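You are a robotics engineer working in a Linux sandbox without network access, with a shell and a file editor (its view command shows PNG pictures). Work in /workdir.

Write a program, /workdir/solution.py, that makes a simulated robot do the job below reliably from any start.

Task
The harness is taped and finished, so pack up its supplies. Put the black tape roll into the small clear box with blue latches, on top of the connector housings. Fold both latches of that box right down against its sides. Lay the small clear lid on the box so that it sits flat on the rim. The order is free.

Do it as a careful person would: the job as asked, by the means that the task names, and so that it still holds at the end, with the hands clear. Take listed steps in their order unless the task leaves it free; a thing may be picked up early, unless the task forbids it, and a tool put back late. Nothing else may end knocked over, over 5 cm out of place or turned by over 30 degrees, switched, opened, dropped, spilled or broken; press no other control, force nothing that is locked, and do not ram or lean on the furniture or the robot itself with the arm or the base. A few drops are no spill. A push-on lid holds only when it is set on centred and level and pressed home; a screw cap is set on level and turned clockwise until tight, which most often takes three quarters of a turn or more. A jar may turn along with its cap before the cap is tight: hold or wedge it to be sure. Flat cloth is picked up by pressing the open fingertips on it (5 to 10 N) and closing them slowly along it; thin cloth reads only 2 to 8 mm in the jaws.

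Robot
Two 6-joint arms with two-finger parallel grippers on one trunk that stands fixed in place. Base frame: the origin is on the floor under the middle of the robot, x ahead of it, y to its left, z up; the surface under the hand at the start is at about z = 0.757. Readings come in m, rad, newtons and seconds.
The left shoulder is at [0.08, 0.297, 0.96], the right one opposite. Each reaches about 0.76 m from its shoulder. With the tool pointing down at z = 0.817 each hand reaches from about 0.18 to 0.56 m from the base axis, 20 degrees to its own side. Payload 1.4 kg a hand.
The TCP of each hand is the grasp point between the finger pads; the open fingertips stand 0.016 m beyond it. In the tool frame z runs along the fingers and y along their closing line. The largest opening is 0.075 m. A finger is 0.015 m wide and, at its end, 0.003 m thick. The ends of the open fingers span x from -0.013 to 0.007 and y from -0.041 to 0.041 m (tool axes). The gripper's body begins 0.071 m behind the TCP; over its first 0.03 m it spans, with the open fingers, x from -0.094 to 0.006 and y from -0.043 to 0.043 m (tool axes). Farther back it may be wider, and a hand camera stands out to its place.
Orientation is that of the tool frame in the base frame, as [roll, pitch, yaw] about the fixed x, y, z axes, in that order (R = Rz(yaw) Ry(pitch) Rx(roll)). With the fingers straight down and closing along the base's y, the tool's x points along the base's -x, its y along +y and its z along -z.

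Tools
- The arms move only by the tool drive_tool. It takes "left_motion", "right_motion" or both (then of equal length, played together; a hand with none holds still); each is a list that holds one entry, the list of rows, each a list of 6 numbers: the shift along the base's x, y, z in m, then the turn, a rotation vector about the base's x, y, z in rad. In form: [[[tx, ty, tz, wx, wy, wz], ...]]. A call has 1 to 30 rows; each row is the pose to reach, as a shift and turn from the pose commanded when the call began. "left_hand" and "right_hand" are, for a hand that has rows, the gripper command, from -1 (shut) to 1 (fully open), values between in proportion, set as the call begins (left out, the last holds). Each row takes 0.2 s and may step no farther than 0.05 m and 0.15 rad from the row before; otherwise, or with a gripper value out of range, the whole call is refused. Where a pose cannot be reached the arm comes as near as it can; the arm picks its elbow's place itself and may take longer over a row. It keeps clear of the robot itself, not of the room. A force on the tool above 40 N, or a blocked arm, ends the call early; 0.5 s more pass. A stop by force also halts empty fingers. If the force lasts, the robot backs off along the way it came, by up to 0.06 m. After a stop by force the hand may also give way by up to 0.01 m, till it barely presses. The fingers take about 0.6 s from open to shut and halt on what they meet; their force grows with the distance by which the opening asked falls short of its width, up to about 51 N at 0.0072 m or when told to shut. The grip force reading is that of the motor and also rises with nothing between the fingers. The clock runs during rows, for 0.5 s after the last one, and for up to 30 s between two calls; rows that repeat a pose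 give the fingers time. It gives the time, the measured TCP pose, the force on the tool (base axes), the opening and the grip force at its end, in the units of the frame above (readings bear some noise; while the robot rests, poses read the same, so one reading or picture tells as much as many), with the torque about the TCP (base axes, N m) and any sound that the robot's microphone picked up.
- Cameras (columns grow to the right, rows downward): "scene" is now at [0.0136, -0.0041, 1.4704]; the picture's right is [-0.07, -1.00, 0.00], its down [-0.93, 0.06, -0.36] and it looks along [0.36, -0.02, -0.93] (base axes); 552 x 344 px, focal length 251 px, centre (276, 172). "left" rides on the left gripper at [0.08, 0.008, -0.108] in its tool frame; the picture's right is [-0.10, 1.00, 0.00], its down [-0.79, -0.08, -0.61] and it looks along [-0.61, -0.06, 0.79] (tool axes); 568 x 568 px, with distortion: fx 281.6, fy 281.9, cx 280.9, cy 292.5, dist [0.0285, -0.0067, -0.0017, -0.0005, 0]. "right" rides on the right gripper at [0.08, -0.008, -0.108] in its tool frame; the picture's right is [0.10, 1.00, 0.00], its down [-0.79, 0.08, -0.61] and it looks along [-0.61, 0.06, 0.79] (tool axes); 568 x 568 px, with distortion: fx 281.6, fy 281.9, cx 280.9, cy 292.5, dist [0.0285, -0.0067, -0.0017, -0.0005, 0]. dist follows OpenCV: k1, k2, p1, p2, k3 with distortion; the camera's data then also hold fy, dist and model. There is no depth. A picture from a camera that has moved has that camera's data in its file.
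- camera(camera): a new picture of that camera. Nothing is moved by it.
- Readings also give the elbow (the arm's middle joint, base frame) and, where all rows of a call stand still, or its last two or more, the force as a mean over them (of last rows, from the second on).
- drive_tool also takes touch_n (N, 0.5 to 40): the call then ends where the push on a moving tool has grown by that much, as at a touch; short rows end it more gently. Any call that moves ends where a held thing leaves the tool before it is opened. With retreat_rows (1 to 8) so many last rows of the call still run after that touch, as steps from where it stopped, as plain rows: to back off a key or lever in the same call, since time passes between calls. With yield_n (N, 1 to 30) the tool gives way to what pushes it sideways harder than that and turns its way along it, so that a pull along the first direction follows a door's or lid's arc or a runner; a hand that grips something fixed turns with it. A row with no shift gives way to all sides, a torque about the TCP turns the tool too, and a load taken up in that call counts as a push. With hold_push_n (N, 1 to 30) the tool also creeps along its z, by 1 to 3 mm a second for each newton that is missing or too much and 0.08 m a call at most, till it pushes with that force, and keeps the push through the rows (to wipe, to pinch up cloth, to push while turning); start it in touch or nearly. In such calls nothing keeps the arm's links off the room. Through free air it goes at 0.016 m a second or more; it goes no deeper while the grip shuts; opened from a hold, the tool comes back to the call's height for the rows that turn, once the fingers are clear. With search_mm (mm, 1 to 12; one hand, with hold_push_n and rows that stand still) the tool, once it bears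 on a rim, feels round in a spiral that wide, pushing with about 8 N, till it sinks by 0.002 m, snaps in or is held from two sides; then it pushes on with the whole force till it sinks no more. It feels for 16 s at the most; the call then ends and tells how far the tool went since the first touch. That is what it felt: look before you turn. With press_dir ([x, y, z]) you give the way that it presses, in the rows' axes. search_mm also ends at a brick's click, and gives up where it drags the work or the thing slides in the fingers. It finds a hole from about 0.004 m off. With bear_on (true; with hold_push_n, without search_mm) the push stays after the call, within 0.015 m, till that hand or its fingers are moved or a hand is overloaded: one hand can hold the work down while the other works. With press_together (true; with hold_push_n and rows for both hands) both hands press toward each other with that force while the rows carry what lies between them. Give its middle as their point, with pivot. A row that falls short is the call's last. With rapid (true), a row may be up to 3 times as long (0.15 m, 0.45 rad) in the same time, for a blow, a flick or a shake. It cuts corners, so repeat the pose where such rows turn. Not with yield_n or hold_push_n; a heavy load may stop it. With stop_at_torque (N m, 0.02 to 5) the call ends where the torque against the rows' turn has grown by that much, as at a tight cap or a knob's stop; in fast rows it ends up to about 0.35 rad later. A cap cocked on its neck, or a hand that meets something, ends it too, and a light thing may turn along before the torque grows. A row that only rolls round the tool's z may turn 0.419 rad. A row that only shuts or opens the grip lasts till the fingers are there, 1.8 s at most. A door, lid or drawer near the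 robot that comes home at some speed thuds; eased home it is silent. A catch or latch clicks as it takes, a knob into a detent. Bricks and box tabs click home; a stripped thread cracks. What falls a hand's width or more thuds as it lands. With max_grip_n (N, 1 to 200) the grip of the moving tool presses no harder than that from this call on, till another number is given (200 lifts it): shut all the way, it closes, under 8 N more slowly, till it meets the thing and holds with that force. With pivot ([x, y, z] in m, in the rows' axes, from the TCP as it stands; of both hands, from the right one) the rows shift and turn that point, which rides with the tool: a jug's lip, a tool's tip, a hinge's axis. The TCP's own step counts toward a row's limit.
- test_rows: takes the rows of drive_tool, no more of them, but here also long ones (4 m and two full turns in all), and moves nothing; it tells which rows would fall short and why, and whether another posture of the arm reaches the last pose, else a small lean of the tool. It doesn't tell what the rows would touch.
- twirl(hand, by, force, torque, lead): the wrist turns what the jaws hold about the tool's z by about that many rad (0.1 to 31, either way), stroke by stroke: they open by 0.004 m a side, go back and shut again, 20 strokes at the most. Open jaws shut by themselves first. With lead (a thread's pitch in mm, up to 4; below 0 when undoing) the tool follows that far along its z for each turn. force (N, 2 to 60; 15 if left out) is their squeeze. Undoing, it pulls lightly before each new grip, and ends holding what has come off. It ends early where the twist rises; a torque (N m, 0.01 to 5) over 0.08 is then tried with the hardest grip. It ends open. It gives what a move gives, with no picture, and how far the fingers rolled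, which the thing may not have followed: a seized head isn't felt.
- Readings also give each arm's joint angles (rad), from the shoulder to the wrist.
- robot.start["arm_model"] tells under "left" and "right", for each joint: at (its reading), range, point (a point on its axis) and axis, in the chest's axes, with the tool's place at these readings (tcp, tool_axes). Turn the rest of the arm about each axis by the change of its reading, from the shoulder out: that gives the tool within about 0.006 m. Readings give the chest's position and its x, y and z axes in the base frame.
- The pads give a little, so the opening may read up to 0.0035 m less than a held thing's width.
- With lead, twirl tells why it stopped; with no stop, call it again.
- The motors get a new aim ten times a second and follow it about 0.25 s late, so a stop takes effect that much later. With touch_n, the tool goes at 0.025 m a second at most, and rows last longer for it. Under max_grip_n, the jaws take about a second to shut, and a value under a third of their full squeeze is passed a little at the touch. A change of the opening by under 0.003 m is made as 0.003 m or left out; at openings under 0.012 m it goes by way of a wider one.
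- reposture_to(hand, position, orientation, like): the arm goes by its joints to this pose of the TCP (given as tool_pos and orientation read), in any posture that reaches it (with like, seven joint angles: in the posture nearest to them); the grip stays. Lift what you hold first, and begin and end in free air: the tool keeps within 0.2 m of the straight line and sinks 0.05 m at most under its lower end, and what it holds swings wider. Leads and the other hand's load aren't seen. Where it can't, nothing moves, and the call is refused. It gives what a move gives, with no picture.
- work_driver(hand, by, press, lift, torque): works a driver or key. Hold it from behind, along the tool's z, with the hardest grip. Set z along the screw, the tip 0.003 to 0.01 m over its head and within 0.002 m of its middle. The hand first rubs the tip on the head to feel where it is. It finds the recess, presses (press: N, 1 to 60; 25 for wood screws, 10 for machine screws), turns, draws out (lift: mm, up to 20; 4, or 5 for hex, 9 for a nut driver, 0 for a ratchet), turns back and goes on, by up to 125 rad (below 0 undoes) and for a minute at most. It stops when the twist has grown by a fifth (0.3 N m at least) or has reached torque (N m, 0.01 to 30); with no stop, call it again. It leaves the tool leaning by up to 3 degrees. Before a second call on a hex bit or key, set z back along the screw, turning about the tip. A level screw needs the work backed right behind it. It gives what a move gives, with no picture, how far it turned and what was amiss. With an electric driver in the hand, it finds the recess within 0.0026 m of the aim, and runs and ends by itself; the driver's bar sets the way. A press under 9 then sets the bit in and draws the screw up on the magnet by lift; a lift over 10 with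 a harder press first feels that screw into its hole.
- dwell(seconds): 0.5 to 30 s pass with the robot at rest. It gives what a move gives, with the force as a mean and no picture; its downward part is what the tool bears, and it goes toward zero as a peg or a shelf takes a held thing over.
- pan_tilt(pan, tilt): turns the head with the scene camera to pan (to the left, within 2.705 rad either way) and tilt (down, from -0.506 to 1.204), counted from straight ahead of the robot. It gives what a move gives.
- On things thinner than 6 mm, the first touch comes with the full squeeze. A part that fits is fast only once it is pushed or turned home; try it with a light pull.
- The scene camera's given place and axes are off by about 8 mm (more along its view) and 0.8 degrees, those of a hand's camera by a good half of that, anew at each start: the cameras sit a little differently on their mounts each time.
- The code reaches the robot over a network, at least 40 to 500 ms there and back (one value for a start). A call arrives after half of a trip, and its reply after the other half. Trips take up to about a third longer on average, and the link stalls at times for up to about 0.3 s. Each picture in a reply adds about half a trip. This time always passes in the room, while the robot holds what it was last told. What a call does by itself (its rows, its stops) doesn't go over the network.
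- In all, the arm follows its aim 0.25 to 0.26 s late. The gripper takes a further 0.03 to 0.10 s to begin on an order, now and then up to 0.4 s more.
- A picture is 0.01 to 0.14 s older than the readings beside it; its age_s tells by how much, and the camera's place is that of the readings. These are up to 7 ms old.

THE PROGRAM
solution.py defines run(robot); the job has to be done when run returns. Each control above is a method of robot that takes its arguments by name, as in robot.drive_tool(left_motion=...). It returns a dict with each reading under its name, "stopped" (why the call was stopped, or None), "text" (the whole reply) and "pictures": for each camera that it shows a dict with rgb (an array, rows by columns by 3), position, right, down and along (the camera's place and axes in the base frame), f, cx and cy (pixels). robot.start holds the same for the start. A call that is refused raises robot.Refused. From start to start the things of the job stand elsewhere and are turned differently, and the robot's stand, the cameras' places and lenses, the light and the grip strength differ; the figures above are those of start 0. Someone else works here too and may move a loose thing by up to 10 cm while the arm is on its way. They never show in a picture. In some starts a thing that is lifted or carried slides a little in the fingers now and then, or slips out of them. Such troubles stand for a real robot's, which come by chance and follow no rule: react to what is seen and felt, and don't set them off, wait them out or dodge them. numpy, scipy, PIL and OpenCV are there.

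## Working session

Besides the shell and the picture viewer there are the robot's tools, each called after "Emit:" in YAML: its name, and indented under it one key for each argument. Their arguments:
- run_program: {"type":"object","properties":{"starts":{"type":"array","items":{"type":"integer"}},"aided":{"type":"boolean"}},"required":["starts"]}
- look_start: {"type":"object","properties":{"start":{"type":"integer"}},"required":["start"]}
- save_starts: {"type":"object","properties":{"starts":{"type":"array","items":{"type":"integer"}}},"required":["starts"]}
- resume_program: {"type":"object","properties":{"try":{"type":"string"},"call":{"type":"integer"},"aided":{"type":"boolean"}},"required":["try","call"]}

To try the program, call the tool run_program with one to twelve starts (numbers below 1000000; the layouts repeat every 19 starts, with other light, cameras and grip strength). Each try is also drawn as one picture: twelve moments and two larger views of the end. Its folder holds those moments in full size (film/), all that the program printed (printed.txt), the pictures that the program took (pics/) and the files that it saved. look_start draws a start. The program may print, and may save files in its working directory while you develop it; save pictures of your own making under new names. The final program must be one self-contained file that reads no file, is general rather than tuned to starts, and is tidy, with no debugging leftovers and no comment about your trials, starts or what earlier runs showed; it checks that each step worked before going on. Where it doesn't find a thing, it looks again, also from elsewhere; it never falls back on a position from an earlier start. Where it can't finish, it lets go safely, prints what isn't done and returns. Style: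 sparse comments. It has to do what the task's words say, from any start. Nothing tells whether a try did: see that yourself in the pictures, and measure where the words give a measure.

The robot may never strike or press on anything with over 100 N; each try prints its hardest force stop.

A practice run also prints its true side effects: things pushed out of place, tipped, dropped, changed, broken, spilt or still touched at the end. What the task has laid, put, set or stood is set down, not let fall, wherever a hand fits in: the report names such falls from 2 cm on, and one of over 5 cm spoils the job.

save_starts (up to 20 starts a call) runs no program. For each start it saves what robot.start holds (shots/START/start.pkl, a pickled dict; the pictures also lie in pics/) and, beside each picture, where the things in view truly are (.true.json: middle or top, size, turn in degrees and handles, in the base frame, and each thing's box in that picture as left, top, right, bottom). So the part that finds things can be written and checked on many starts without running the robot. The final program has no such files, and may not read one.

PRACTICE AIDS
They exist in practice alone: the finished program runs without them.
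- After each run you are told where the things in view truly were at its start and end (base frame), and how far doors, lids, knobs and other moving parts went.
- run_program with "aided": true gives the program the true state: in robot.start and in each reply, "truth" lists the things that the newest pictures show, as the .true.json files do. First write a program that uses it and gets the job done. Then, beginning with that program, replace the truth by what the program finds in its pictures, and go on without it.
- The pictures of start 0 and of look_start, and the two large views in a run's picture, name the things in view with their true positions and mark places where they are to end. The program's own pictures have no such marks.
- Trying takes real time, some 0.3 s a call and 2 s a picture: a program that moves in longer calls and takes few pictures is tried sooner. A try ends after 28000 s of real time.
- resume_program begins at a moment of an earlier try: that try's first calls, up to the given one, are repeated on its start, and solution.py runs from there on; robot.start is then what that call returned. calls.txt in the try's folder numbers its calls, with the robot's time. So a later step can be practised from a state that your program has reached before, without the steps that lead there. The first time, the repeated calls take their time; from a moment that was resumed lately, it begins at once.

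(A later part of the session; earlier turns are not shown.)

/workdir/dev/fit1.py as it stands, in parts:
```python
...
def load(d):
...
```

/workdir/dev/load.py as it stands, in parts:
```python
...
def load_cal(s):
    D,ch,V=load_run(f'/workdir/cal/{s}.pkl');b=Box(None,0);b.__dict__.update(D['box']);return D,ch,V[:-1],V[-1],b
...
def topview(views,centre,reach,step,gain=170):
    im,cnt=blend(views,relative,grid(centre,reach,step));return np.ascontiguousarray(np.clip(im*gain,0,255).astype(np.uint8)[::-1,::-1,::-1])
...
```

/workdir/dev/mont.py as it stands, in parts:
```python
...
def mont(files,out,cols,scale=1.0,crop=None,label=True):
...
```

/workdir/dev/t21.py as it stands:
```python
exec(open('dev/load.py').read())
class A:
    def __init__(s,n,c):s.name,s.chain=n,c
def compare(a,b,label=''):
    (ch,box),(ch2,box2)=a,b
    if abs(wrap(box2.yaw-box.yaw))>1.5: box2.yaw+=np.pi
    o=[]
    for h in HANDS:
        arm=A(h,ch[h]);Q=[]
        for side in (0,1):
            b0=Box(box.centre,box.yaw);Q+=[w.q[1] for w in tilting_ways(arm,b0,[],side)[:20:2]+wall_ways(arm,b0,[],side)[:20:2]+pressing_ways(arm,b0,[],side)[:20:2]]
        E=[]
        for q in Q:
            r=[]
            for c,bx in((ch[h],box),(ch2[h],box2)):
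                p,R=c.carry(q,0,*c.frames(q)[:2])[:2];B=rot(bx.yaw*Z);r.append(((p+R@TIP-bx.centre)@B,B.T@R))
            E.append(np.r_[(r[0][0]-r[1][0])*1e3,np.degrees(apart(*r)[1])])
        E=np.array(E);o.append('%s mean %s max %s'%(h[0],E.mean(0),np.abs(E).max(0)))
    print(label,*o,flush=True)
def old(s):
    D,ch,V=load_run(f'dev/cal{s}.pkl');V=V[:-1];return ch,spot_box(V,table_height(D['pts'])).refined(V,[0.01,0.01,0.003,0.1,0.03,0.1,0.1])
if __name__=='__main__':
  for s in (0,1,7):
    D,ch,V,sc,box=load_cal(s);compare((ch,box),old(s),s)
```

```bash
cd /workdir && cat src/h_rig.py src/i_plan.py
```

```text
# ---------------------------------------------------------------- moving the arms

STICTION = np.array([0.004, 0.014, 0.008, 0.005, 0.004, 0.006])  # rad by which each joint trails its aim
ROW_SHIFT, ROW_TURN = 0.04, 0.12


class Setback(Exception):
    """A step that did not go as planned."""


def apart(a, b):
    """Distance and angle between two poses."""
    return np.linalg.norm(a[0] - b[0]), np.linalg.norm(rotvec(a[1] @ b[1].T))


def between(a, b, share):
    return a[0] + share * (b[0] - a[0]), rot(share * rotvec(b[1] @ a[1].T)) @ a[1]


def line(a, b, step):
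    distance, angle = apart(a, b)
    n = int(max(1, np.ceil(distance / step), np.ceil(angle / (ROW_TURN * min(1, 0.3 + step / ROW_SHIFT)))))
    return [between(a, b, (i + 1) / n) for i in range(n)]


def joint_path(route, step):
    return np.concatenate([np.linspace(a, b, 2 + int(np.abs(b - a).max() / step)) for a, b in zip(route, route[1:])])


def opening(width):
    return 2 * width / 0.075 - 1


class Arm:
    """One arm. Its methods take and give true poses; `read` and `aim` are poses as the motors have them."""

    def __init__(self, rig, name):
        start = rig.robot.start
        self.rig, self.name, self.side = rig, name, 1 if name == "left" else -1
        self.chain = Chain(start["arm_model"][name], np.array(start["chest position"]))
        self.q, self.slack = np.array(start[name + "_joint angles"])[JOINTS], np.zeros(6)
        self.update(start)
        self.aim = self.read
        self.load = np.zeros((0, 4))  # balls in the tool frame
        self.rest = self.joints_for((np.array([0.2, 0.5 * self.side, 1.0]), tool(0.5 * self.side)))

    def update(self, reply):
        if self.name + "_tool_pos" not in reply:
            return
        q = np.array(reply[self.name + "_joint angles"])[JOINTS]
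        self.slack = np.where(np.abs(q - self.q) > 0.0015, np.sign(q - self.q), self.slack)
        self.q = q
        self.read = (np.array(reply[self.name + "_tool_pos"]),
                     Rotation.from_euler("xyz", reply[self.name + "_orientation"]).as_matrix())
        self.force, self.width = np.array(reply[self.name + "_force"]), reply[self.name + "_width"]

    @property
    def pose(self):
        return self.chain.carry(self.q, self.slack, *self.read)[:2]

    def joints_for(self, pose, margin=0.03):
        q = self.chain.reading(*pose)
        return q if self.chain.room(q) > margin else None

    def aimed_joints(self):
        q = self.chain.solve(*self.aim)
        return self.q if np.isnan(q).any() else q

    def drive(self, aims, grip=None, **options):
        """Run through aims. True if nothing stopped the arm."""
        aims = list(aims)
        if grip is not None:
            options[self.name + "_hand"] = float(grip)
        while aims:
            p, R = self.aim
            n = next((i for i, aim in enumerate(aims[:30]) if apart(aim, self.aim)[1] > 1.4), 30)
            part, aims = aims[:n], aims[n:]
            rows = [np.r_[a[0] - p, rotvec(a[1] @ R.T)].tolist() for a in part]
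            reply = self.rig.call("drive_tool", **{self.name + "_motion": [rows]}, **options)
            self.aim = self.read if reply["stopped"] else part[-1]
            if reply["stopped"]:
                return False
        return True

    def glide(self, *goals, pace=1.0, grip=None):
        """Move the aim through joint angles along straight lines of the joints."""
        aims, last = [], self.aim
        path = self.chain.frames(joint_path([self.aimed_joints(), *goals], 0.02 * pace))
        for i, aim in enumerate(zip(*path[:2])):
            distance, angle = apart(aim, last)
            if i == len(path[0]) - 1 or distance > 0.7 * pace * ROW_SHIFT or angle > 0.7 * pace * ROW_TURN:
                aims += line(last, aim, ROW_SHIFT)
                last = aim
        if not self.drive(aims + [last], grip):
            raise Setback(f"the {self.name} arm was stopped on its way")

    def balls(self, q):
        centres, radii = arm_balls(self.chain, q, self.width)
        p, R = self.chain.frames(q + self.chain.bend(q))[:2]
        load = (p + self.chain.error[FOOT_SHIFT])[..., None, :] + self.load[:, :3] @ np.swapaxes(R, -1, -2)
        return np.concatenate([load, centres], -2), np.r_[self.load[:, 3], radii]

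    def clearance(self, q, blocks):
        other, balls = self.rig.other(self), self.balls(q)
        return np.minimum(block_gap(some(balls, slice(-UPPER_ARM)), blocks), gap(balls, other.balls(other.q)))

    def travel(self, goal, blocks, grip=None):
        """Go to read joint angles, rising as far as it takes to keep clear of the blocks and the other arm."""
        lift = -np.eye(6)[1]
        routes = [[self.q, self.q + first * lift, *via, goal + last * lift, goal] for via in ([], [self.rest])
                  for first in (0, 0.1, 0.25, 0.5) for last in (0, 0.1, 0.25, 0.5)]
        best = -np.inf, None
        for route in sorted(routes, key=lambda route: np.abs(np.diff(route, axis=0))[:, :3].sum()):
            path = joint_path(route, 0.03)
            clear, places = self.clearance(path, blocks), self.chain.frames(path)[0]
            need = np.min([clear[i] - 0.003 + 0.25 * np.linalg.norm(places - places[i], axis=1) for i in (0, -1)], 0)
            spare = (clear - np.minimum(need, 0.04)).min()
            if spare > best[0] and self.chain.room(path).min() > min(0, self.chain.room(self.q)) - 0.01:
                best = spare, route
            if best[0] >= 0:
                break
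        if best[0] < -0.015:
            raise Setback(f"there is no clear way for the {self.name} arm")
        arrival = next((goal - q for q in best[1][::-1] if (q != goal).any()), 0.0)
        self.glide(*best[1][1:-2], *best[1][-2:] + STICTION * np.clip(arrival / 0.02, -1, 1), grip=grip)

    def push(self, q, force, pace=0.25):
        """Aim so that the fingertips, once at joint angles q, push with a force."""
        self.glide(self.chain.strained(q, force), pace=pace)

    def aims_for(self, poses, step):
        aims, last, q = [], self.aim, self.q
        for pose in poses:
            new = self.joints_for(pose, -0.02)
            if new is None:
                raise Setback(f"a pose is out of the {self.name} arm's reach")
            aim = self.chain.frames(new + STICTION * np.clip((new - q) / 0.01, -1, 1))[:2]
            aims += line(last, aim, step)
            last, q = aim, new
        return aims

    def slide(self, *poses, step=0.02, grip=None, **options):
        """Go through poses along straight lines. True if nothing stopped the arm."""
        return self.drive(self.aims_for(poses, step), grip, **options)

    def nudge(self, shift, step=0.02, grip=None, **options):
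        return self.drive(line(self.aim, (self.aim[0] + shift, self.aim[1]), step), grip, **options)

    def hold(self, rows=1, grip=None, **options):
        return self.drive([self.aim] * rows, grip, **options)

    def settle(self, pose, tolerance=0.0015, tries=5):
        """Work off what the joints' friction leaves of the way to a pose. Returns the distance left."""
        goal = self.joints_for(pose, -0.02)
        for i in range(tries):
            distance, angle = apart(self.pose, pose)
            if goal is None or (distance < tolerance and angle < 8 * tolerance):
                break
            aimed, miss = self.aimed_joints(), goal - self.q
            way = np.sign(miss) * (np.abs(miss) > 0.0025)
            loose = np.clip(0.7 * STICTION - way * (aimed - self.q), 0, 1.5 * STICTION) * (i < 2)
            aimed = np.clip(aimed + way * (np.abs(miss) + loose), goal - 0.05, goal + 0.05)
            self.drive(line(self.aim, self.chain.frames(aimed)[:2], 0.01))
        return apart(self.pose, pose)[0]

    def look(self):
        picture = self.rig.call("camera", camera=self.name)["pictures"][self.name]
        return View(picture, self.rig.arms, self)


class Rig:
    """The robot with its two arms."""

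    def __init__(self, robot):
        self.robot = robot
        self.arms = self.left, self.right = [Arm(self, name) for name in HANDS]

    def call(self, control, **arguments):
        reply = getattr(self.robot, control)(**arguments)
        for arm in self.arms:
            arm.update(reply)
        return reply

    def other(self, arm):
        return self.right if arm is self.left else self.left

    def overview(self):
        return View(self.call("camera", camera="scene")["pictures"]["scene"], self.arms)


# ---------------------------------------------------------------- choosing poses

LEANS = np.radians(np.arange(-30, 71, 10))
Way = collections.namedtuple("Way", "cost arm poses q balls")


def shortfall(value, enough):
    return np.clip(1 - value / enough, 0, None) ** 2


def viewpoints(arm, targets, count, blocks, seed=0, height=(0.14, 0.22)):
    """A route of postures, as unlike each other as may be, from which the hand's camera sees the targets in turn."""
    rng = np.random.default_rng(seed)
    poses = []
    for target in itertools.islice(itertools.cycle(targets), 600):
        facing = heading(target - arm.chain.points[0])
        R = tool(facing + rng.uniform(-0.4, 0.4), rng.uniform(-0.2, 0.6), rng.uniform(-1.3, 1.3))
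        sight, eye = R @ [rng.uniform(-0.6, -0.3), rng.uniform(-0.25, 0.25), 1], R @ [0.08, 0, -0.108]
        poses.append((target + sight * (rng.uniform(*height) + eye[2]) / min(sight[2], -0.1) - eye, R))
    p, R = map(np.array, zip(*poses))
    q = arm.chain.reading(p, R)
    index = np.flatnonzero((arm.chain.room(q) > 0.1) & (p[:, 0] > 0.22) & (arm.side * p[:, 1] > -0.2))
    index = index[arm.clearance(q[index], blocks) > 0.04]
    if len(index) < 2 * count:
        return []
    scaled = q[index] / q[index].std(0) ** 0.7
    chosen = [0]
    while len(chosen) < count:
        novelty = np.linalg.norm(scaled[:, None] - scaled[chosen], axis=2).min(1)
        chosen.append((novelty * np.where((index - len(chosen)) % len(targets), 0.01, 1)).argmax())
    left, route = list(q[index[chosen]]), [arm.q]
    while left:
        route.append(left.pop(np.abs(left - route[-1]).max(1).argmin()))
    return route[1:]


def ways(arm, drafts, width, blocks, touched=(), force=np.zeros(3)):
    """Of the drafts (cost, poses), those that the arm can follow, best first. The fingers may meet what is touched."""
    p, R = (np.array([[pose[i] for pose in poses] for _, poses in drafts]) for i in (0, 1))
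    q = arm.chain.reading(p, R)
    room = np.minimum(arm.chain.room(q).min(1), arm.chain.room(arm.chain.strained(q[:, -1], force)) + 0.02)
    index = np.flatnonzero(room > 0.03)
    balls = arm_balls(arm.chain, q[index], width)
    fingers = block_gap(some(balls, slice(FINGERS)), blocks).min(1)
    rest = block_gap(some(balls, slice(FINGERS, -UPPER_ARM)), [*blocks, *touched]).min(1)
    cost = shortfall(room[index], 0.2) + 2 * shortfall(fingers, 0.01) + 3 * shortfall(rest, 0.03)
    found = [Way(cost[j] + drafts[i][0], arm, drafts[i][1], q[i], (balls[0][j], balls[1]))
             for j, i in enumerate(index) if fingers[j] > 0.003 and rest[j] > 0.008]
    return sorted(found, key=lambda way: way.cost)


def pinch(tip, out, tilt, flip, lean):
    """Pose with the jaws across a wall, the hand tilted outward and leant along it, its lowest corner at tip."""
    along = np.cross(Z, out)
    turn = rot(tilt * along)
    R = turn @ tool(heading(along * flip), lean)
    return tip + 0.007 * abs(np.sin(lean)) * turn[:, 2] - R @ TIP, R


def split(box, others, *touched):
    blocks = box.blocks()
    return [b for k, b in enumerate(blocks) if k not in touched] + others, [blocks[k] for k in touched]


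def wall_ways(arm, box, others, side=None, turn=0.0):
    """Ways to pinch a short wall: far from one latch to hold the box down, or else to turn the box."""
    found = []
    for k in (1, 3):
        middle, axes, half = box.wall(k)
        drafts = []
        for flip, lean, away in itertools.product((1, -1), LEANS, (-0.012, 0, 0.012, 0.024, 0.034)):
            tip = middle + (half[2] - 0.02) * axes[:, 2] - away * box.out(side or 0)
            grasp = pinch(tip, level(box.yaw + k * np.pi / 2), BOX_DRAFT, flip, lean)
            poses = [shifted(grasp, 0.035 * axes[:, 2]), grasp]
            if side is None:
                poses += [turned(pose, box.centre, turn * Z) for pose in poses[::-1]]
            drafts.append((0.3 * lean ** 2 + 15 * abs(away - (0 if side is None else 0.034)), poses))
        if side is None:
            found += [way for way in ways(arm, drafts, 0.024, others)
                      if block_gap(way.balls, split(box, [], k)[0])[:2].min() > 0.006]
        else:
            found += ways(arm, drafts, 0.024, *split(box, others, k), force=-10 * Z)
    return sorted(found, key=lambda way: way.cost)


def tilting_ways(arm, box, others, side):
    """Ways to pinch a latch that is still up and turn it outward about its hinge."""
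    out, hinge, folded = box.out(side), box.hinge(side), max(box.folded[side], 0)
    along = np.cross(Z, out)
    drafts = []
    for flip, lean, shift, lead, last in itertools.product((1, -1), LEANS, (-0.025, 0, 0.025), (0, 0.26), (1.1, 1.3)):
        grasp = pinch(hinge + shift * along - 0.003 * out + 0.008 * Z, out, 0, flip, lean)
        poses = [turned(grasp, hinge, angle * along) for angle in np.linspace(min(folded + lead, 1), last, 4)]
        poses = [shifted(poses[0], 0.03 * rot(folded * along)[:, 2]), *poses,
                 shifted(poses[-1], 0.028 * rot(last * along)[:, 2])]
        drafts.append((0.3 * lean ** 2 + 10 * abs(shift) + 2 * lead + 3 * (1.3 - last), poses))
    return ways(arm, drafts, 0.03, *split(box, others, 2 * side, 4 + side))


PRESS_WIDTH = 0.036


def pressing_ways(arm, box, others, side):
    """Ways to straddle the wall and press a latch that stands out down with the outer fingertip."""
    out, hinge = box.out(side), box.hinge(side)
    along = np.cross(Z, out)
    fold = np.clip(box.folded[side], 1.0, 2.6)
    landing = np.array([np.sin(fold), np.cos(fold)]) * 0.017 + [-0.001, 0.002]
    path = np.array([[landing[0], 0.04], landing, [0.016, -0.013]]) - [PRESS_WIDTH / 2 + 0.0015, 0]
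    drafts = []
    for flip, lean, shift, tilt in itertools.product((1, -1), LEANS, (-0.025, 0, 0.025), (0.0, 0.1, 0.25)):
        poses = [pinch(hinge + shift * along + u * out + (w + tilt * PRESS_WIDTH / 2) * Z, out, tilt, flip, lean)
                 for u, w in path]
        drafts.append((0.8 * lean ** 2 + 10 * abs(shift) + 2 * abs(tilt - 0.1), poses))
    return ways(arm, drafts, PRESS_WIDTH, *split(box, others, 2 * side, 4 + side), force=-18 * Z)


def paired(arms, work, box, others, side):
    """The best way to work on a latch with one hand, and a way to hold the box meanwhile with the other; or None."""
    least, best = np.inf, None
    for worker, holder in (arms, arms[::-1]):
        holds = wall_ways(holder, box, others, side)
        if not holds:
            continue
        balls = np.array([way.balls[0][-1] for way in holds]), holds[0].balls[1]
        costs = np.array([way.cost for way in holds])
        for way in work(worker, box, others, side)[:40]:
            if way.cost + costs[0] > least:
                break
            gaps = np.min([gap(balls, (centres, way.balls[1])) for centres in way.balls[0]], axis=0)
            total = np.where(gaps > 0.012, way.cost + costs + 3 * shortfall(gaps, 0.04), np.inf)
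            if total.min() < least:
                least, best = total.min(), (way, holds[total.argmin()])
    return best
```

```bash
cd /workdir && cat dev/build.sh dev/x_common.py dev/x6.py dev/fake.py dev/load.py dev/t23.py dev/t10.py
```

```text
#!/bin/bash
# dev/build.sh xN : experiment build
cd /workdir; cat src/[a-z]_*.py dev/x_common.py dev/$1.py > solution.py; python3 -c "import ast;ast.parse(open('solution.py').read())"


# ---- dev helpers
import pickle, time, os
np.set_printoptions(precision=4, suppress=True, linewidth=170)
TRUTH = {}
_call = Rig.call
def _logged(self, control, **a):
    r = _call(self, control, **a)
    for t in r.get('truth', []) or []:
        TRUTH[t['name']] = t
    self.last = r
    self.ncalls = getattr(self, 'ncalls', 0) + 1
    if r.get('stopped'): print('   STOPPED', control, r['stopped'])
    for l in r.get('text', '').split('\n'):
        if 'sound' in l.lower() or 'hear' in l.lower(): print('   SOUND', l[:200])
    return r
Rig.call = _logged
def seed_truth(robot):
    for t in robot.start.get('truth', []) or []: TRUTH[t['name']] = t
def tr(*ns):
    return ' | '.join(k[:11] + ' ' + ' '.join(str(t[f]) for f in (('now',) if 'now' in t else ('centre', 'yaw', 'tilt', 'foot_top_z')) if f in t) for n in ns for k, t in TRUTH.items() if n in k)
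def save_state(rig, name, **extra):
    pickle.dump(dict(arms=[(a.chain.error, a.aim, a.slack) for a in rig.arms], model=MODEL[0], truth=TRUTH, **extra), open(name, 'wb'))
MODEL = [None]
def load_state(robot, name):
    D = pickle.load(open(name, 'rb'))
    for k, v in D['model'].items(): robot.start.setdefault(k, v)
    rig = Rig(robot)
    for a, (e, aim, s) in zip(rig.arms, D['arms']): a.chain.error, a.aim, a.slack = np.r_[e, np.zeros(len(ERROR_MEAN) - len(e))], aim, s
    TRUTH.update(D['truth']); MODEL[0] = D['model']
    return rig, D
def _nm(c): return None if c is None else ('left' if c.points[0][1] > 0 else 'right')
def dump_views(views):
    return [dict(v.__dict__, chain=_nm(v.chain), cache={}, postures=[(_nm(c), q, w) for c, q, w in v.postures]) for v in views]
def undump_views(L, chains):
    out = []
    for d in L:
        v = View.__new__(View); v.__dict__.update(d); v.chain = chains.get(d['chain']); v.cache = {}
        if 'postures' in d: v.postures = [(chains[c], q, w) for c, q, w in d['postures']]
        else: v.postures = [(c, v.q if c is v.chain else c.solve(np.array([0.2, 0.5 * sg, 1.0]), tool(0.5 * sg)), 0.075) for c, sg in zip(chains.values(), (1, -1))]
        out.append(v)
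    return out


def run(robot):
    seed_truth(robot); MODEL[0] = {k: robot.start[k] for k in ('arm_model', 'chest position')}
    rig = Rig(robot)
    blocks = [slab(WORK_AREA[2] + 0.06), CHEST]
    for arm in rig.arms:
        arm.travel(arm.rest, blocks, 1)
    rig.call('pan_tilt', pan=0, tilt=0.95)
    scene = rig.overview()
    box = spot_box([scene], WORK_AREA[2])
    middle = box.centre if box else WORK_AREA
    views = []
    for arm, targets, n in ((rig.left, [middle, middle, WORK_AREA + [-0.1, 0, 0]], 12), (rig.right, [middle, WORK_AREA + [-0.12, -0.13, 0], WORK_AREA + [0.07, -0.2, 0]], 15)):
        for q in viewpoints(arm, targets, n, blocks):
            arm.travel(q, blocks); views.append(arm.look())
        arm.travel(arm.rest, blocks)
    scene2 = rig.overview()
    save_state(rig, 'state.pkl', views=dump_views(views + [scene]))
    print('calls', rig.ncalls, len(views), box is not None)
"""Kinematic stand-in for the robot, to catch programming errors offline."""
class Fake:
    class Refused(Exception): pass
    def __init__(s, start):
        s.start = pickle.load(open(f'/workdir/shots/{start}/start.pkl', 'rb')); s.n = 0; s.rows = 0
        s.ch = {h: Chain(s.start['arm_model'][h], np.array(s.start['chest position'])) for h in HANDS}
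        s.pose = {h: (np.array(s.start[h + '_tool_pos']), Rotation.from_euler('xyz', s.start[h + '_orientation']).as_matrix()) for h in HANDS}
        s.w = {h: 0.075 for h in HANDS}
    def reply(s, **k):
        s.n += 1; r = dict(stopped=None, text='', time=0, **k)
        for h in HANDS:
            q = np.zeros(7); q[JOINTS] = s.ch[h].solve(*s.pose[h]); assert np.isfinite(q).all()
            r.update({h + '_tool_pos': s.pose[h][0], h + '_orientation': Rotation.from_matrix(s.pose[h][1]).as_euler('xyz'), h + '_joint angles': q, h + '_force': [0, 0, 0], h + '_width': s.w[h]})
        return r
    def drive_tool(s, **k):
        for h in HANDS:
            if h + '_motion' in k:
                rows = np.array(k[h + '_motion'][0]); assert 1 <= len(rows) <= 30; s.rows += len(rows)
                last = np.zeros(6)
                for row in rows:
                    assert np.linalg.norm(row[:3] - last[:3]) <= 0.05 and np.linalg.norm(rotvec(rot(row[3:]) @ rot(last[3:]).T)) <= 0.15, (row, last); last = row
                s.pose[h] = s.pose[h][0] + last[:3], rot(last[3:]) @ s.pose[h][1]
                if h + '_hand' in k: assert -1 <= k[h + '_hand'] <= 1; s.w[h] = max((k[h + '_hand'] + 1) / 2 * 0.075, 0.0025)
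        return s.reply()
    def camera(s, camera): return s.reply(pictures={camera: s.start['pictures'][camera]})
    def pan_tilt(s, **k): return s.reply()
import sys,pickle,glob,time
exec(''.join(open(f).read() for f in sorted(glob.glob('/workdir/src/[a-z]_*.py')))+open('/workdir/dev/x_common.py').read())
sys.path.insert(0,'/workdir/dev');from mont import mont
np.set_printoptions(precision=1,suppress=True,linewidth=190)
def load_run(f):
    D=pickle.load(open(f,'rb'));ch={h:Chain(D['model']['arm_model'][h],np.array(D['model']['chest position'])) for h in HANDS}
    for h,a in zip(HANDS,D['arms']):ch[h].error=np.r_[a[0],np.zeros(len(ERROR_MEAN)-len(a[0]))]
    return D,ch,undump_views(D['views'],ch)
def bgr(v): return cv2.cvtColor(v.rgb if hasattr(v,'rgb') else v,cv2.COLOR_RGB2BGR)
def load_cal(s):
    D,ch,V=load_run(f'/workdir/cal/{s}.pkl');b=Box(None,0);b.__dict__.update(D['box']);return D,ch,V[:-1],V[-1],b
def relative(view): return view.rgb/table_colour(view)
def topview(views,centre,reach,step,gain=170):
    im,cnt=blend(views,relative,grid(centre,reach,step));return np.ascontiguousarray(np.clip(im*gain,0,255).astype(np.uint8)[::-1,::-1,::-1])
def toppx(p,centre,reach,step):
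    n=round(reach/step);return (int(round(n-(p[1]-centre[1])/step)),int(round(n-(p[0]-centre[0])/step)))
exec(open('dev/load.py').read())
def standing_out(view):
    c = cv2.GaussianBlur(view.rgb, (0, 0), 1.2) / table_colour(view)
    grey = c.mean(2) + 0.02
    bare = (np.abs(c / grey[..., None] - 0.98).max(2) < 0.06) & (grey > 0.5)
    floor = c[..., 1] > 1.3 * c[..., [0, 2]].max(2)
    return ~(bare | floor)
ims=[]
for s in (0,1,3,5,6,7):
    D,ch,V,sc,box=load_cal(s);c=np.r_[0.55,-0.07,D['table']];t=time.time()
    m=[blend(V,standing_out,grid(c+h*Z,0.45,0.005)) for h in (0.003,0.025,0.05)]
    im=np.dstack([x[0] for x in m])[::-1,::-1]*255
    occ=(np.min([x[0] for x in m],0)>0.8)[::-1,::-1]
    top=topview(V,c,0.45,0.0025);o=cv2.resize(occ.astype(np.uint8),top.shape[:2],interpolation=cv2.INTER_NEAREST)
    cv2.drawContours(top,cv2.findContours(o,cv2.RETR_LIST,cv2.CHAIN_APPROX_NONE)[0],-1,(0,0,255),1)
    ims+=[cv2.resize(im.astype(np.uint8),top.shape[:2]),top];print(time.time()-t)
mont(ims,'dev/a.png',4)
exec(open('dev/load.py').read())
import json
def layout(s):
    st=pickle.load(open(f'shots/{s}/start.pkl','rb'));T={}
    for c in('scene','left','right'):
        for t in json.load(open(f'shots/{s}/pics/000_{c}.true.json'))['things']:T[t['name']]=t
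    return {h:Chain(st['arm_model'][h],np.array(st['chest position'])) for h in HANDS},T
if __name__=='__main__':
  for s in range(19):
    ch,T=layout(s);b=T['small parts box'];c=np.r_[b['centre'][:2],b['foot_top_z'][0]];o=level(np.radians(b['yaw']))
    best=[]
    for assign in(1,-1):
        sets=[]
        for h,sg in zip(HANDS,(assign,-assign)):
            out=o*sg;al=np.cross(Z,out);C=[]
            for flip in(1,-1):
                for lean in np.arange(-0.45,1.06,0.15):
                    for pos in(-0.025,0,0.025):
                        R=tool(heading(al*flip),lean);piv=c+0.064*out+0.049*Z+pos*al
                        tips=piv+np.array([[-0.018,0.045],[-0.018,0.01],[0.03,0.01],[0.012,-0.02],[-0.003,-0.018]])@[out,Z]
                        q=ch[h].reading(tips-R[:,2]*0.016,np.tile(R,(5,1,1)))
                        if ch[h].room(q).min()>0.05:C.append((flip,round(lean,2),pos,arm_balls(ch[h],q,0.0)))
            sets.append(C)
        for a in sets[0]:
            for b_ in sets[1]:
                A,B=a[3],b_[3];k=FINGERS
                g=min(gap((A[0][1,k:],A[1][k:]),(B[0][4,k:],B[1][k:])),gap((A[0][4,k:],A[1][k:]),(B[0][1,k:],B[1][k:])))
                best.append((min(g,0.02)-0.005*(abs(a[1])+abs(b_[1])),round(g*1000),assign,a[:3],b_[:3]))
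        print(s,assign,len(sets[0]),len(sets[1]),end=' | ')
    print(' '.join(str(x) for x in max(best)[1:]).replace('np.float64','') if best else None)
```

View /workdir/start0/pics/000_scene.png

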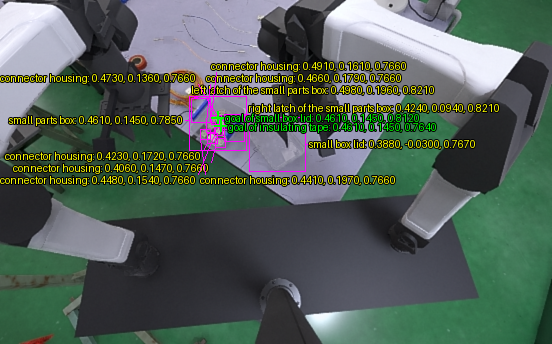

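```bash
cd /workdir && export OMP_NUM_THREADS=1 OPENBLAS_NUM_THREADS=1 && python3 - <<'E'
import json
T={}
for c in('scene','left','right'):
    for t in json.load(open(f'shots/0/pics/000_{c}.true.json'))['things']:T[t['name']]=t
for k,t in T.items(): print(json.dumps(t)[:330])
E
cat dev/calib.py; cat dev/mont.py; ls runs | tail -15
```

```text
{"name": "left latch of the small parts box", "centre": [0.498, 0.196, 0.821], "moves": "turns", "axis": [0.81, -0.59, 0.0], "pivot": [0.498, 0.197, 0.806], "now": 180.0, "shut_open": [0.0, 180.0], "box": [431, 342, 477, 374]}
{"name": "right latch of the small parts box", "centre": [0.424, 0.094, 0.821], "moves": "turns", "axis": [-0.81, 0.59, 0.0], "pivot": [0.423, 0.093, 0.806], "now": 180.0, "shut_open": [0.0, 180.0], "box": [388, 296, 431, 331]}
{"name": "insulating tape", "centre": [0.48, -0.212, 0.766], "size": [0.059, 0.059, 0.018], "yaw": 19.0, "tilt": 0, "foot_top_z": [0.757, 0.775], "box": [198, 299, 205, 321]}
{"name": "small parts box", "centre": [0.461, 0.145, 0.785], "size": [0.115, 0.15, 0.055], "yaw": -126.0, "tilt": 0, "foot_top_z": [0.757, 0.812], "box": [379, 277, 490, 365]}
{"name": "small box lid", "centre": [0.388, -0.03, 0.767], "size": [0.121, 0.156, 0.02], "yaw": 120.0, "tilt": 0, "foot_top_z": [0.757, 0.777], "box": [248, 206, 356, 321]}
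{"name": "small box rim", "top": [0.461, 0.145, 0.812], "size": [0.114, 0.15], "yaw": -126.0}
{"name": "connector housing", "centre": [0.491, 0.161, 0.766], "size": [0.02, 0.01, 0.024], "yaw": 32.0, "tilt": 90, "foot_top_z": [0.761, 0.771], "box": [403, 326, 422, 341]}
{"name": "small black harness plug", "centre": [0.504, 0.304, 0.76], "size": [0.015, 0.009, 0.006], "yaw": 137.0, "tilt": 0, "foot_top_z": [0.757, 0.763], "box": [484, 341, 495, 350]}
exec(open('dev/load.py').read())
import json
for f in sys.argv[1:]:
    s=int(f.split('start')[1].split('/')[0]);D,ch,V=load_run(f+'/state.pkl');views=V[:-1];t=time.time()
    chains=[ch[h] for h in HANDS]
    table=calibrate(views,chains);t1=time.time()
    box=spot_box(views,table).refined(views,[0.01,0.01,0.003,0.1,0.03,0.1,0.1])
    T=D['truth'];b=T['small parts box']
    D['arms']=[(c.error,a[1],a[2]) for c,a in zip(chains,D['arms'])];D['views']=dump_views(V);D['table']=table;D['box']=box.__dict__
    pickle.dump(D,open(f'cal/{s}.pkl','wb'))
    print(s,'table %.1f'%((table-b['foot_top_z'][0])*1e3),'box',(box.centre-np.r_[b['centre'][:2],b['foot_top_z'][0]])*1e3,'yaw %.1f'%np.degrees(wrap(box.yaw-np.radians(b['yaw']),np.pi)),'scale %.3f'%box.scale,np.degrees(box.folded),'t %.0f %.0f'%(t1-t,time.time()-t1),flush=True)
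import sys,cv2,numpy as np
def mont(files,out,cols,scale=1.0,crop=None,label=True):
    ims=[]
    for f in files:
        im=cv2.imread(f) if isinstance(f,str) else f
        if crop: im=im[crop[1]:crop[3],crop[0]:crop[2]]
        im=cv2.resize(im,None,fx=scale,fy=scale,interpolation=cv2.INTER_CUBIC if scale>1 else cv2.INTER_AREA)
        if label and isinstance(f,str): cv2.putText(im,f[-32:],(3,12),0,0.4,(0,255,255),1)
        ims.append(im)
    h=max(i.shape[0] for i in ims);w=max(i.shape[1] for i in ims)
    rows=(len(ims)+cols-1)//cols
    M=np.zeros((rows*h,cols*w,3),np.uint8)
    for k,i in enumerate(ims): M[k//cols*h:k//cols*h+i.shape[0],k%cols*w:k%cols*w+i.shape[1]]=i
    cv2.imwrite(out,M)
if __name__=='__main__':
    mont(sys.argv[4:],sys.argv[1],int(sys.argv[2]),float(sys.argv[3]))
010_start0
011_start0
012_start0
013_start0
014_start0
016_start0
016_start1
016_start2
016_start3
016_start4
016_start5
016_start6
016_start7
016_start8
016_start9
```

```bash
cd /workdir && export OMP_NUM_THREADS=1 OPENBLAS_NUM_THREADS=1 && cat > dev/t24.py <<'E'
exec(open('dev/load.py').read())
ims=[]
for s in range(6):
    D,ch,V,sc,box=load_cal(s);c=np.r_[0.52,-0.03,D['table']+0.01]
    ims.append(topview(V,c,0.38,0.0015))
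mont(ims,'dev/a.png',3)
E
python3 dev/t24.py
```

```text
(no output)
```

View /workdir/dev/a.png

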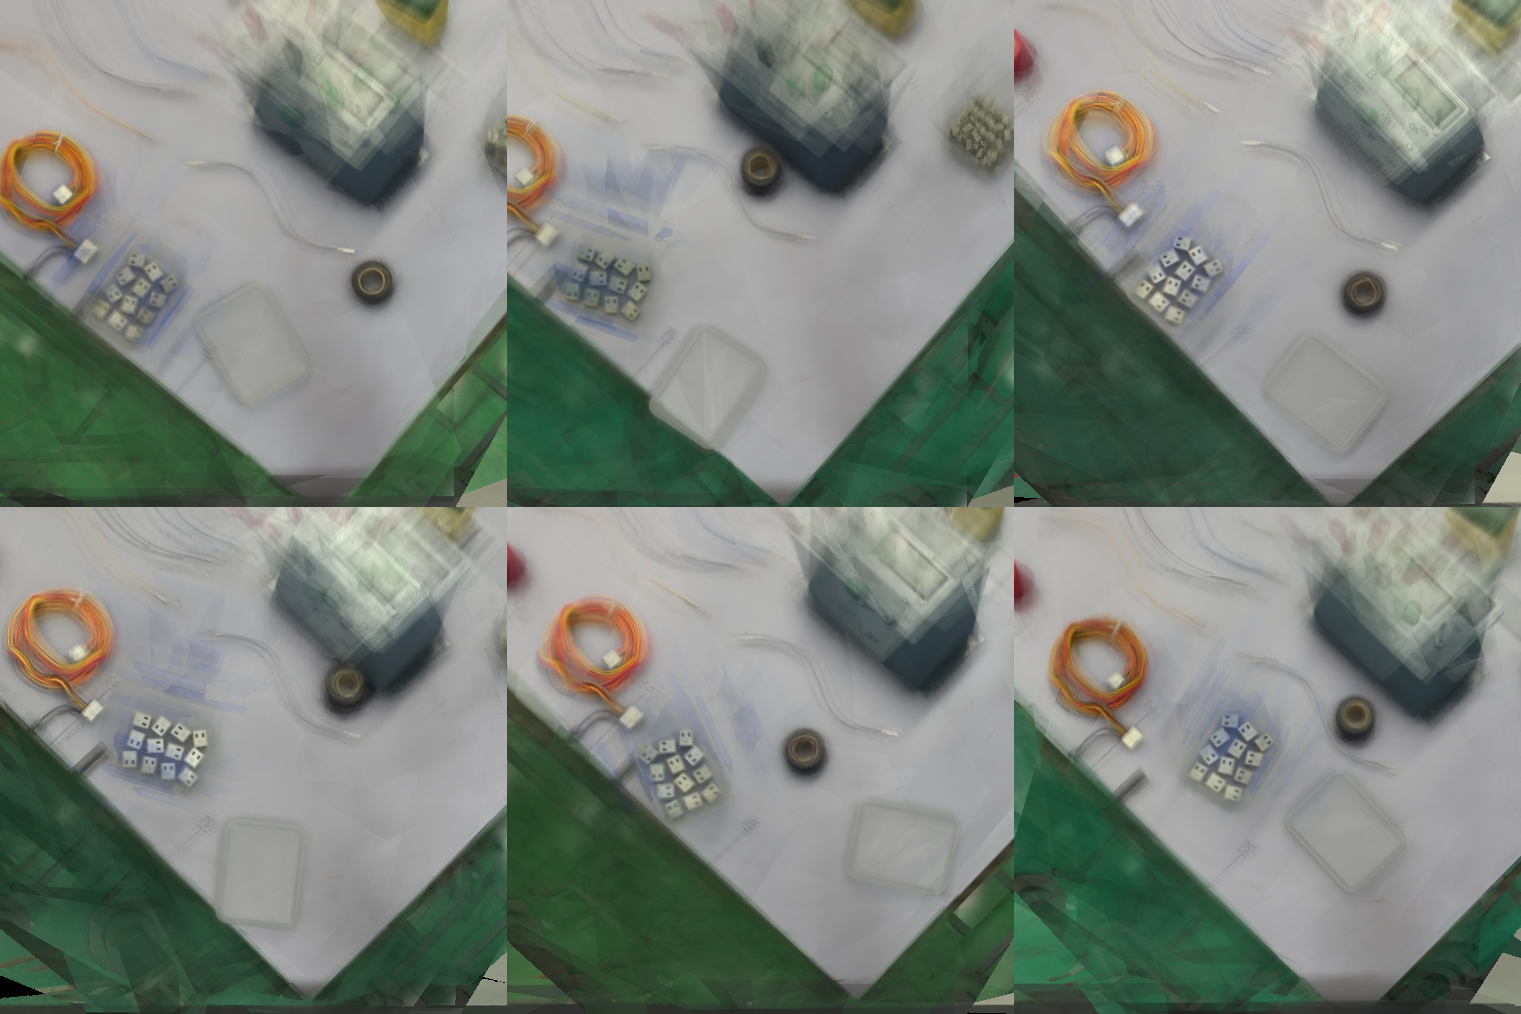

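```bash
cd /workdir && cat dev/x5.py; echo ------; cat dev/t22.py | head -40; echo; cat runs/014_start0/printed.txt | head -60
```

```text
def block_gap(balls, blocks):
    centres, radii = balls
    least = np.inf
    for middle, yaw, half in blocks:
        d = np.abs((centres - middle) @ rot(yaw * Z)) - half
        least = np.minimum(least, (np.linalg.norm(np.maximum(d, 0), axis=-1) + np.minimum(d.max(-1), 0) - radii).min(-1))
    return least


def plan(chains, c, yaw, side, folder, holder):
    out = level(yaw) * side; al = np.cross(Z, out)
    walls = [(c + s * 0.0563 * out + 0.0275 * Z, yaw, [0.0013, 0.075, 0.0275]) for s in (1, -1)] + [(c + s * 0.0737 * al + 0.0275 * Z, yaw, [0.0575, 0.0013, 0.0275]) for s in (1, -1)]
    latches = [(c + s * 0.061 * out + 0.06 * Z, yaw, [0.006, 0.042, 0.014]) for s in (1, -1)]
    table = [(c - 0.1 * Z, 0, [2, 2, 0.1])]
    H = []
    for k, s in ((2, 1), (3, -1)):
        for flip in (1, -1):
            for lean in np.arange(-0.3, 1.06, 0.15):
                for pos in (-0.025, -0.012, 0, 0.012):
                    R = rot(-BOX_DRAFT * s * out) @ tool(heading(out * flip), lean); p = c + s * 0.0725 * al + pos * out + 0.033 * Z - 0.016 * R[:, 2]
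                    q = chains[holder].reading(p, R)
                    if not chains[holder].room(q) > 0.06: continue
                    g = block_gap(arm_balls(chains[holder], q, 0.03), table + latches + walls[:k] + walls[k + 1:])
                    if g > 0.004: H.append((p, R, arm_balls(chains[holder], q, 0.003), (s, flip, lean, pos, g)))
    F = []
    for flip in (1, -1):
        for lean in np.arange(-0.3, 0.8, 0.15):
            for pos in (-0.02, 0, 0.02):
                R = tool(heading(al * flip), lean); piv = c + 0.064 * out + 0.049 * Z + pos * al
                tip = np.array([-0.003, 0.009]) @ [out, Z]
                P = [(piv + rot(a * al) @ (tip - 0.016 * R[:, 2]), rot(a * al) @ R) for a in (0, 0.4, 0.8, 1.2)]
                q = chains[folder].reading(np.array([x[0] for x in P]), np.array([x[1] for x in P]))
                if chains[folder].room(q).min() > 0.05: F.append((piv, R, arm_balls(chains[folder], q, 0.03), (flip, lean, pos)))
    print(len(F), len(H))
    best = max(((min(gap(f[2], h[2]).min(), 0.03) - 0.01 * abs(f[3][1]) - 0.2 * abs(f[3][2]) - 0.3 * h[3][3], i, j) for i, f in enumerate(F) for j, h in enumerate(H)))
    f, h = F[best[1]], H[best[2]]
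    print(len(F), len(H), gap(f[2], h[2]) * 1000, np.array(f[3]) * 100, np.array(h[3]) * 100)
    return f[:2], h[:2], out


LOG = []
def run(robot):
    rig, D = load_state(robot, '/workdir/dev/cal0.pkl')
    F, H = rig.left, rig.right
    c, yaw = np.array([0.461 - 0.0017, 0.145 - 0.0049, 0.755]), np.radians(-126) - 0.014
    (piv, R), (g, Rg), out = plan({a.name: a.chain for a in rig.arms}, c, yaw, -1, F.name, H.name)
    al = np.cross(Z, out)
    H.swing(H.joints_for((g + 0.09 * Z - 0.02 * Rg[:, 2], Rg)), -0.2)
    H.slide((g + 0.035 * Z, Rg)); print(H.settle((g + 0.035 * Z, Rg))); H.slide((g, Rg), step=0.01); print(H.settle((g, Rg)))
    H.hold(6, -1, max_grip_n=30); H.look(); print('held', H.width, H.force, tr('parts box'))
    H.nudge(-0.03 * Z, step=0.006); H.look(); print('pressed', H.width, H.force, tr('parts box'))
    def P(u, w, a=0): return piv + rot(a * al) @ (0.001 * (u * out + w * Z) - 0.016 * R[:, 2]), rot(a * al) @ R
    F.swing(F.joints_for(P(-3, 110)), -0.1); F.slide(P(-3, 36)); F.settle(P(-3, 36)); F.slide(P(-3, 9), step=0.01); print(F.settle(P(-3, 9)))
    g0 = H.pose[0]
    def rep(label):
        r = rig.last; LOG.append([(a.aimed_joints(), a.q, a.force, np.array(r.get(a.name + '_moment', [np.nan] * 3))) for a in rig.arms])
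        F.look(); d = (F.pose[0] + 0.016 * F.pose[1][:, 2] - piv) * 1000; T = TRUTH; b = T['small parts box']
        print('%s tip %.1f %.1f ang %.0f w %.4f F %.1f %.1f M %.2f | holder %.1f %.1f F %.1f %.1f | latch %s box %s %s %s' % (label, d @ out, d[2], np.degrees(rotvec(F.pose[1] @ R.T) @ al), F.width, F.force @ out, F.force[2], np.dot(r.get(F.name + '_moment', [0, 0, 0]), al), (H.pose[0] - g0) @ out * 1e3, (H.pose[0] - g0)[2] * 1e3, H.force @ out, H.force[2], T['left latch of the small parts box']['now'], b['centre'], b['yaw'], b['tilt']))
    F.hold(6, -1, max_grip_n=30); rep('grip')
    for a in (0.3, 0.6, 0.9, 1.2, 1.3):
        F.slide(P(-3, 9, a), step=0.004); rep('turn %.0f' % np.degrees(a))
    F.hold(4, -0.3); rep('open'); F.slide(P(-3, 45, 1.3)); F.slide(P(20, 60)); F.hold(4, -1); F.slide(P(19, 25)); F.settle(P(19, 25)); rep('over')
    last = (19, 25)
    for u, w in [(21, 0), (23, -15), (25, -30), (25, -40), (25, -50), (25, -60), (25, -70), (24, -80), (20, -90), (15, -100), (5, -105), (-5, -105), (-20, -105), (10, -20), (25, -15), (25, 40)]:
        F.nudge(0.001 * ((u - last[0]) * out + (w - last[1]) * Z), step=0.004 if w < -25 else 0.01); last = (u, w)
        rep('cmd %d %d' % (u, w))
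        if TRUTH['small parts box']['tilt'] > 12: break
    pickle.dump(LOG, open('log.pkl', 'wb'))
    H.nudge(0.03 * Z); H.hold(4, -0.2); H.nudge(0.08 * Z); H.look(); print(tr('parts box'))
------
__name__='x'
exec(open('dev/t21.py').read())
def calibrate(f,floor=False):
    D,ch,V=load_run(f);views=V[:-1];chains=[ch[h] for h in HANDS];t=time.time()
    for c in chains: c.error=ERROR_MEAN.copy()
    for v in views: v.t,v.R=v.predicted()[:2]
    tips=[find_fingertips([v for v in views if v.chain is c]) for c in chains]
    tracks=link_tracks(views,[features(v,v.free(8)) for v in views])
    pts,share=adjust(views,chains,tips,*tracks);o=[len(tracks[0]),len(pts)]
    for k in range(2):
        table=table_height(pts);t1=time.time()
        more=plane_tracks(views,np.r_[WORK_AREA[:2],table+0.002],0.36,0.001,6)
        pts,share=adjust(views,chains,tips,*joined(tracks,more))
        box=spot_box(views,table).refined(views,[0.01,0.01,0.003,0.1,0.03,0.1,0.1])
        o+=['|',len(more[0]),np.sort(np.bincount(more[0],minlength=len(views)))[:4],len(pts),'%.2f'%share,'scale %.3f'%box.scale,'dz %.1f'%((box.centre[2]-table_height(pts))*1e3),'%.0fs'%(time.time()-t1)]
    print(f,*o,'%.0fs'%(time.time()-t),flush=True)
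    return ch,box
for s in map(int,sys.argv[1:]):
    a=calibrate(f'runs/016_start{s}/state.pkl')
    if s in (0,1,7): compare(a,calibrate(f'runs/008_start{s}/state.pkl'),s)

3 19
3 19 [40.659  79.4312 91.508  98.897 ] [-100.   75.    0.] [-100.      100.       75.       -1.2       0.4244]
0.0018493107152544918
0.0029532504643488126
held 0.0025 [ 1.1 -0.1  0.1] left latch  180.0 | right latch 180.0 | small parts [0.462, 0.145, 0.786] -125.0 1 [0.757, 0.814]
pressed 0.0025 [-5.  -4.3  6.2] left latch  180.0 | right latch 180.0 | small parts [0.465, 0.15, 0.786] -125.0 2 [0.757, 0.816]
0.0014768478657117658
grip tip 1.7 8.5 ang -1 w 0.0105 F 1.4 0.6 M 0.12 | holder 0.2 -0.0 F -6.3 6.6 | latch 180.0 box [0.466, 0.151, 0.786] -125.0 2
turn 17 tip 5.4 5.5 ang 15 w 0.0109 F -4.5 0.0 M -0.45 | holder 0.7 -1.3 F -3.4 5.6 | latch 171.9 box [0.467, 0.152, 0.785] -126.0 0
turn 34 tip 8.1 6.2 ang 33 w 0.0093 F -3.2 0.3 M -0.13 | holder 0.9 -1.2 F -2.3 4.7 | latch 150.1 box [0.467, 0.152, 0.785] -126.0 0
turn 52 tip 10.5 5.3 ang 49 w 0.0087 F -3.3 0.9 M -0.22 | holder 1.0 -1.2 F -0.7 4.5 | latch 131.0 box [0.467, 0.152, 0.785] -126.0 0
turn 69 tip 11.4 4.5 ang 67 w 0.0087 F -4.5 1.9 M -0.09 | holder 1.1 -1.2 F -0.6 4.5 | latch 113.3 box [0.467, 0.152, 0.785] -126.0 0
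turn 74 tip 11.8 4.2 ang 72 w 0.0087 F -2.2 1.2 M -0.17 | holder 1.2 -1.0 F -1.7 4.7 | latch 107.7 box [0.467, 0.152, 0.785] -126.0 0
open tip 9.6 1.3 ang 74 w 0.0267 F 0.6 0.5 M -0.07 | holder 1.4 -0.9 F -1.6 4.2 | latch 107.6 box [0.467, 0.152, 0.785] -126.0 0
over tip 18.8 23.3 ang 0 w 0.0000 F 0.5 -2.5 M 0.04 | holder 1.6 -0.5 F -2.1 4.4 | latch 107.6 box [0.467, 0.153, 0.785] -126.0 0
cmd 21 0 tip 21.4 13.6 ang -1 w 0.0000 F 0.2 2.6 M -0.05 | holder 1.7 -0.5 F -1.6 4.8 | latch 107.6 box [0.467, 0.153, 0.785] -126.0 0
cmd 23 -15 tip 24.8 10.1 ang -2 w 0.0000 F -1.7 4.7 M -0.01 | holder 1.6 -0.8 F -1.5 3.9 | latch 107.6 box [0.467, 0.153, 0.785] -126.0 0
cmd 25 -30 tip 25.8 9.1 ang -2 w 0.0000 F -2.6 6.6 M 0.01 | holder 1.6 -1.0 F -0.7 5.0 | latch 107.6 box [0.467, 0.153, 0.785] -126.0 0
cmd 25 -40 tip 28.1 8.5 ang -2 w 0.0000 F -3.7 8.2 M 0.00 | holder 1.7 -1.0 F -1.6 4.2 | latch 107.5 box [0.467, 0.153, 0.785] -126.0 0
cmd 25 -50 tip 27.5 7.4 ang -3 w 0.0000 F -3.6 9.4 M -0.01 | holder 1.8 -1.1 F -1.1 4.7 | latch 107.4 box [0.468, 0.153, 0.785] -126.0 0
cmd 25 -60 tip 27.2 2.9 ang -3 w 0.0000 F -2.4 9.6 M 0.07 | holder 2.0 -1.1 F -1.1 4.6 | latch 105.6 box [0.467, 0.153, 0.785] -126.0 0
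cmd 25 -70 tip 27.8 -1.0 ang -4 w 0.0000 F -3.2 11.7 M 0.05 | holder 2.4 -1.5 F -1.1 4.4 | latch 99.2 box [0.468, 0.153, 0.785] -126.0 0
cmd 24 -80 tip 29.9 -5.3 ang -4 w 0.0000 F -2.5 13.4 M 0.11 | holder 2.5 -1.5 F -1.1 3.7 | latch 88.6 box [0.468, 0.153, 0.785] -126.0 0
cmd 20 -90 tip 30.8 -10.1 ang -5 w 0.0000 F -1.7 12.9 M 0.13 | holder 2.6 -1.5 F -0.9 3.9 | latch 74.4 box [0.468, 0.153, 0.785] -126.0 0
cmd 15 -100 tip 30.4 -16.0 ang -5 w 0.0000 F -1.8 15.2 M 0.12 | holder 2.7 -1.5 F -0.9 4.9 | latch 57.3 box [0.468, 0.153, 0.785] -126.0 0
cmd 5 -105 tip 28.1 -18.4 ang -6 w 0.0000 F -1.2 14.6 M 0.10 | holder 2.7 -1.3 F -0.9 4.3 | latch 50.9 box [0.469, 0.153, 0.785] -126.0 0
cmd -5 -105 tip 28.1 -19.3 ang -8 w 0.0000 F 1.9 12.2 M 0.03 | holder 2.8 -1.2 F -1.0 5.4 | latch 50.5 box [0.469, 0.153, 0.785] -126.0 0
cmd -20 -105 tip 27.3 -19.1 ang -10 w 0.0000 F 4.6 11.0 M 0.05 | holder 2.9 -1.2 F -1.7 4.3 | latch 50.3 box [0.469, 0.153, 0.785] -126.0 0
cmd 10 -20 tip 20.6 -5.4 ang -3 w 0.0000 F 0.1 -2.1 M -0.10 | holder 3.2 -1.0 F -2.3 5.4 | latch 50.2 box [0.447, 0.162, 0.785] -120.0 0
cmd 25 -15 tip 23.8 -5.4 ang -1 w 0.0000 F -2.9 0.1 M -0.09 | holder 3.9 -1.0 F -1.3 4.6 | latch 50.2 box [0.451, 0.162, 0.785] -122.0 0
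cmd 25 40 tip 23.3 40.5 ang -0 w 0.0000 F 2.5 -3.7 M -0.02 | holder 3.8 -1.1 F -1.4 4.4 | latch 50.2 box [0.451, 0.162, 0.785] -122.0 0
left latch  50.2 | right latch 180.0 | small parts [0.451, 0.156, 0.785] -123.0 0 [0.757, 0.812]
```

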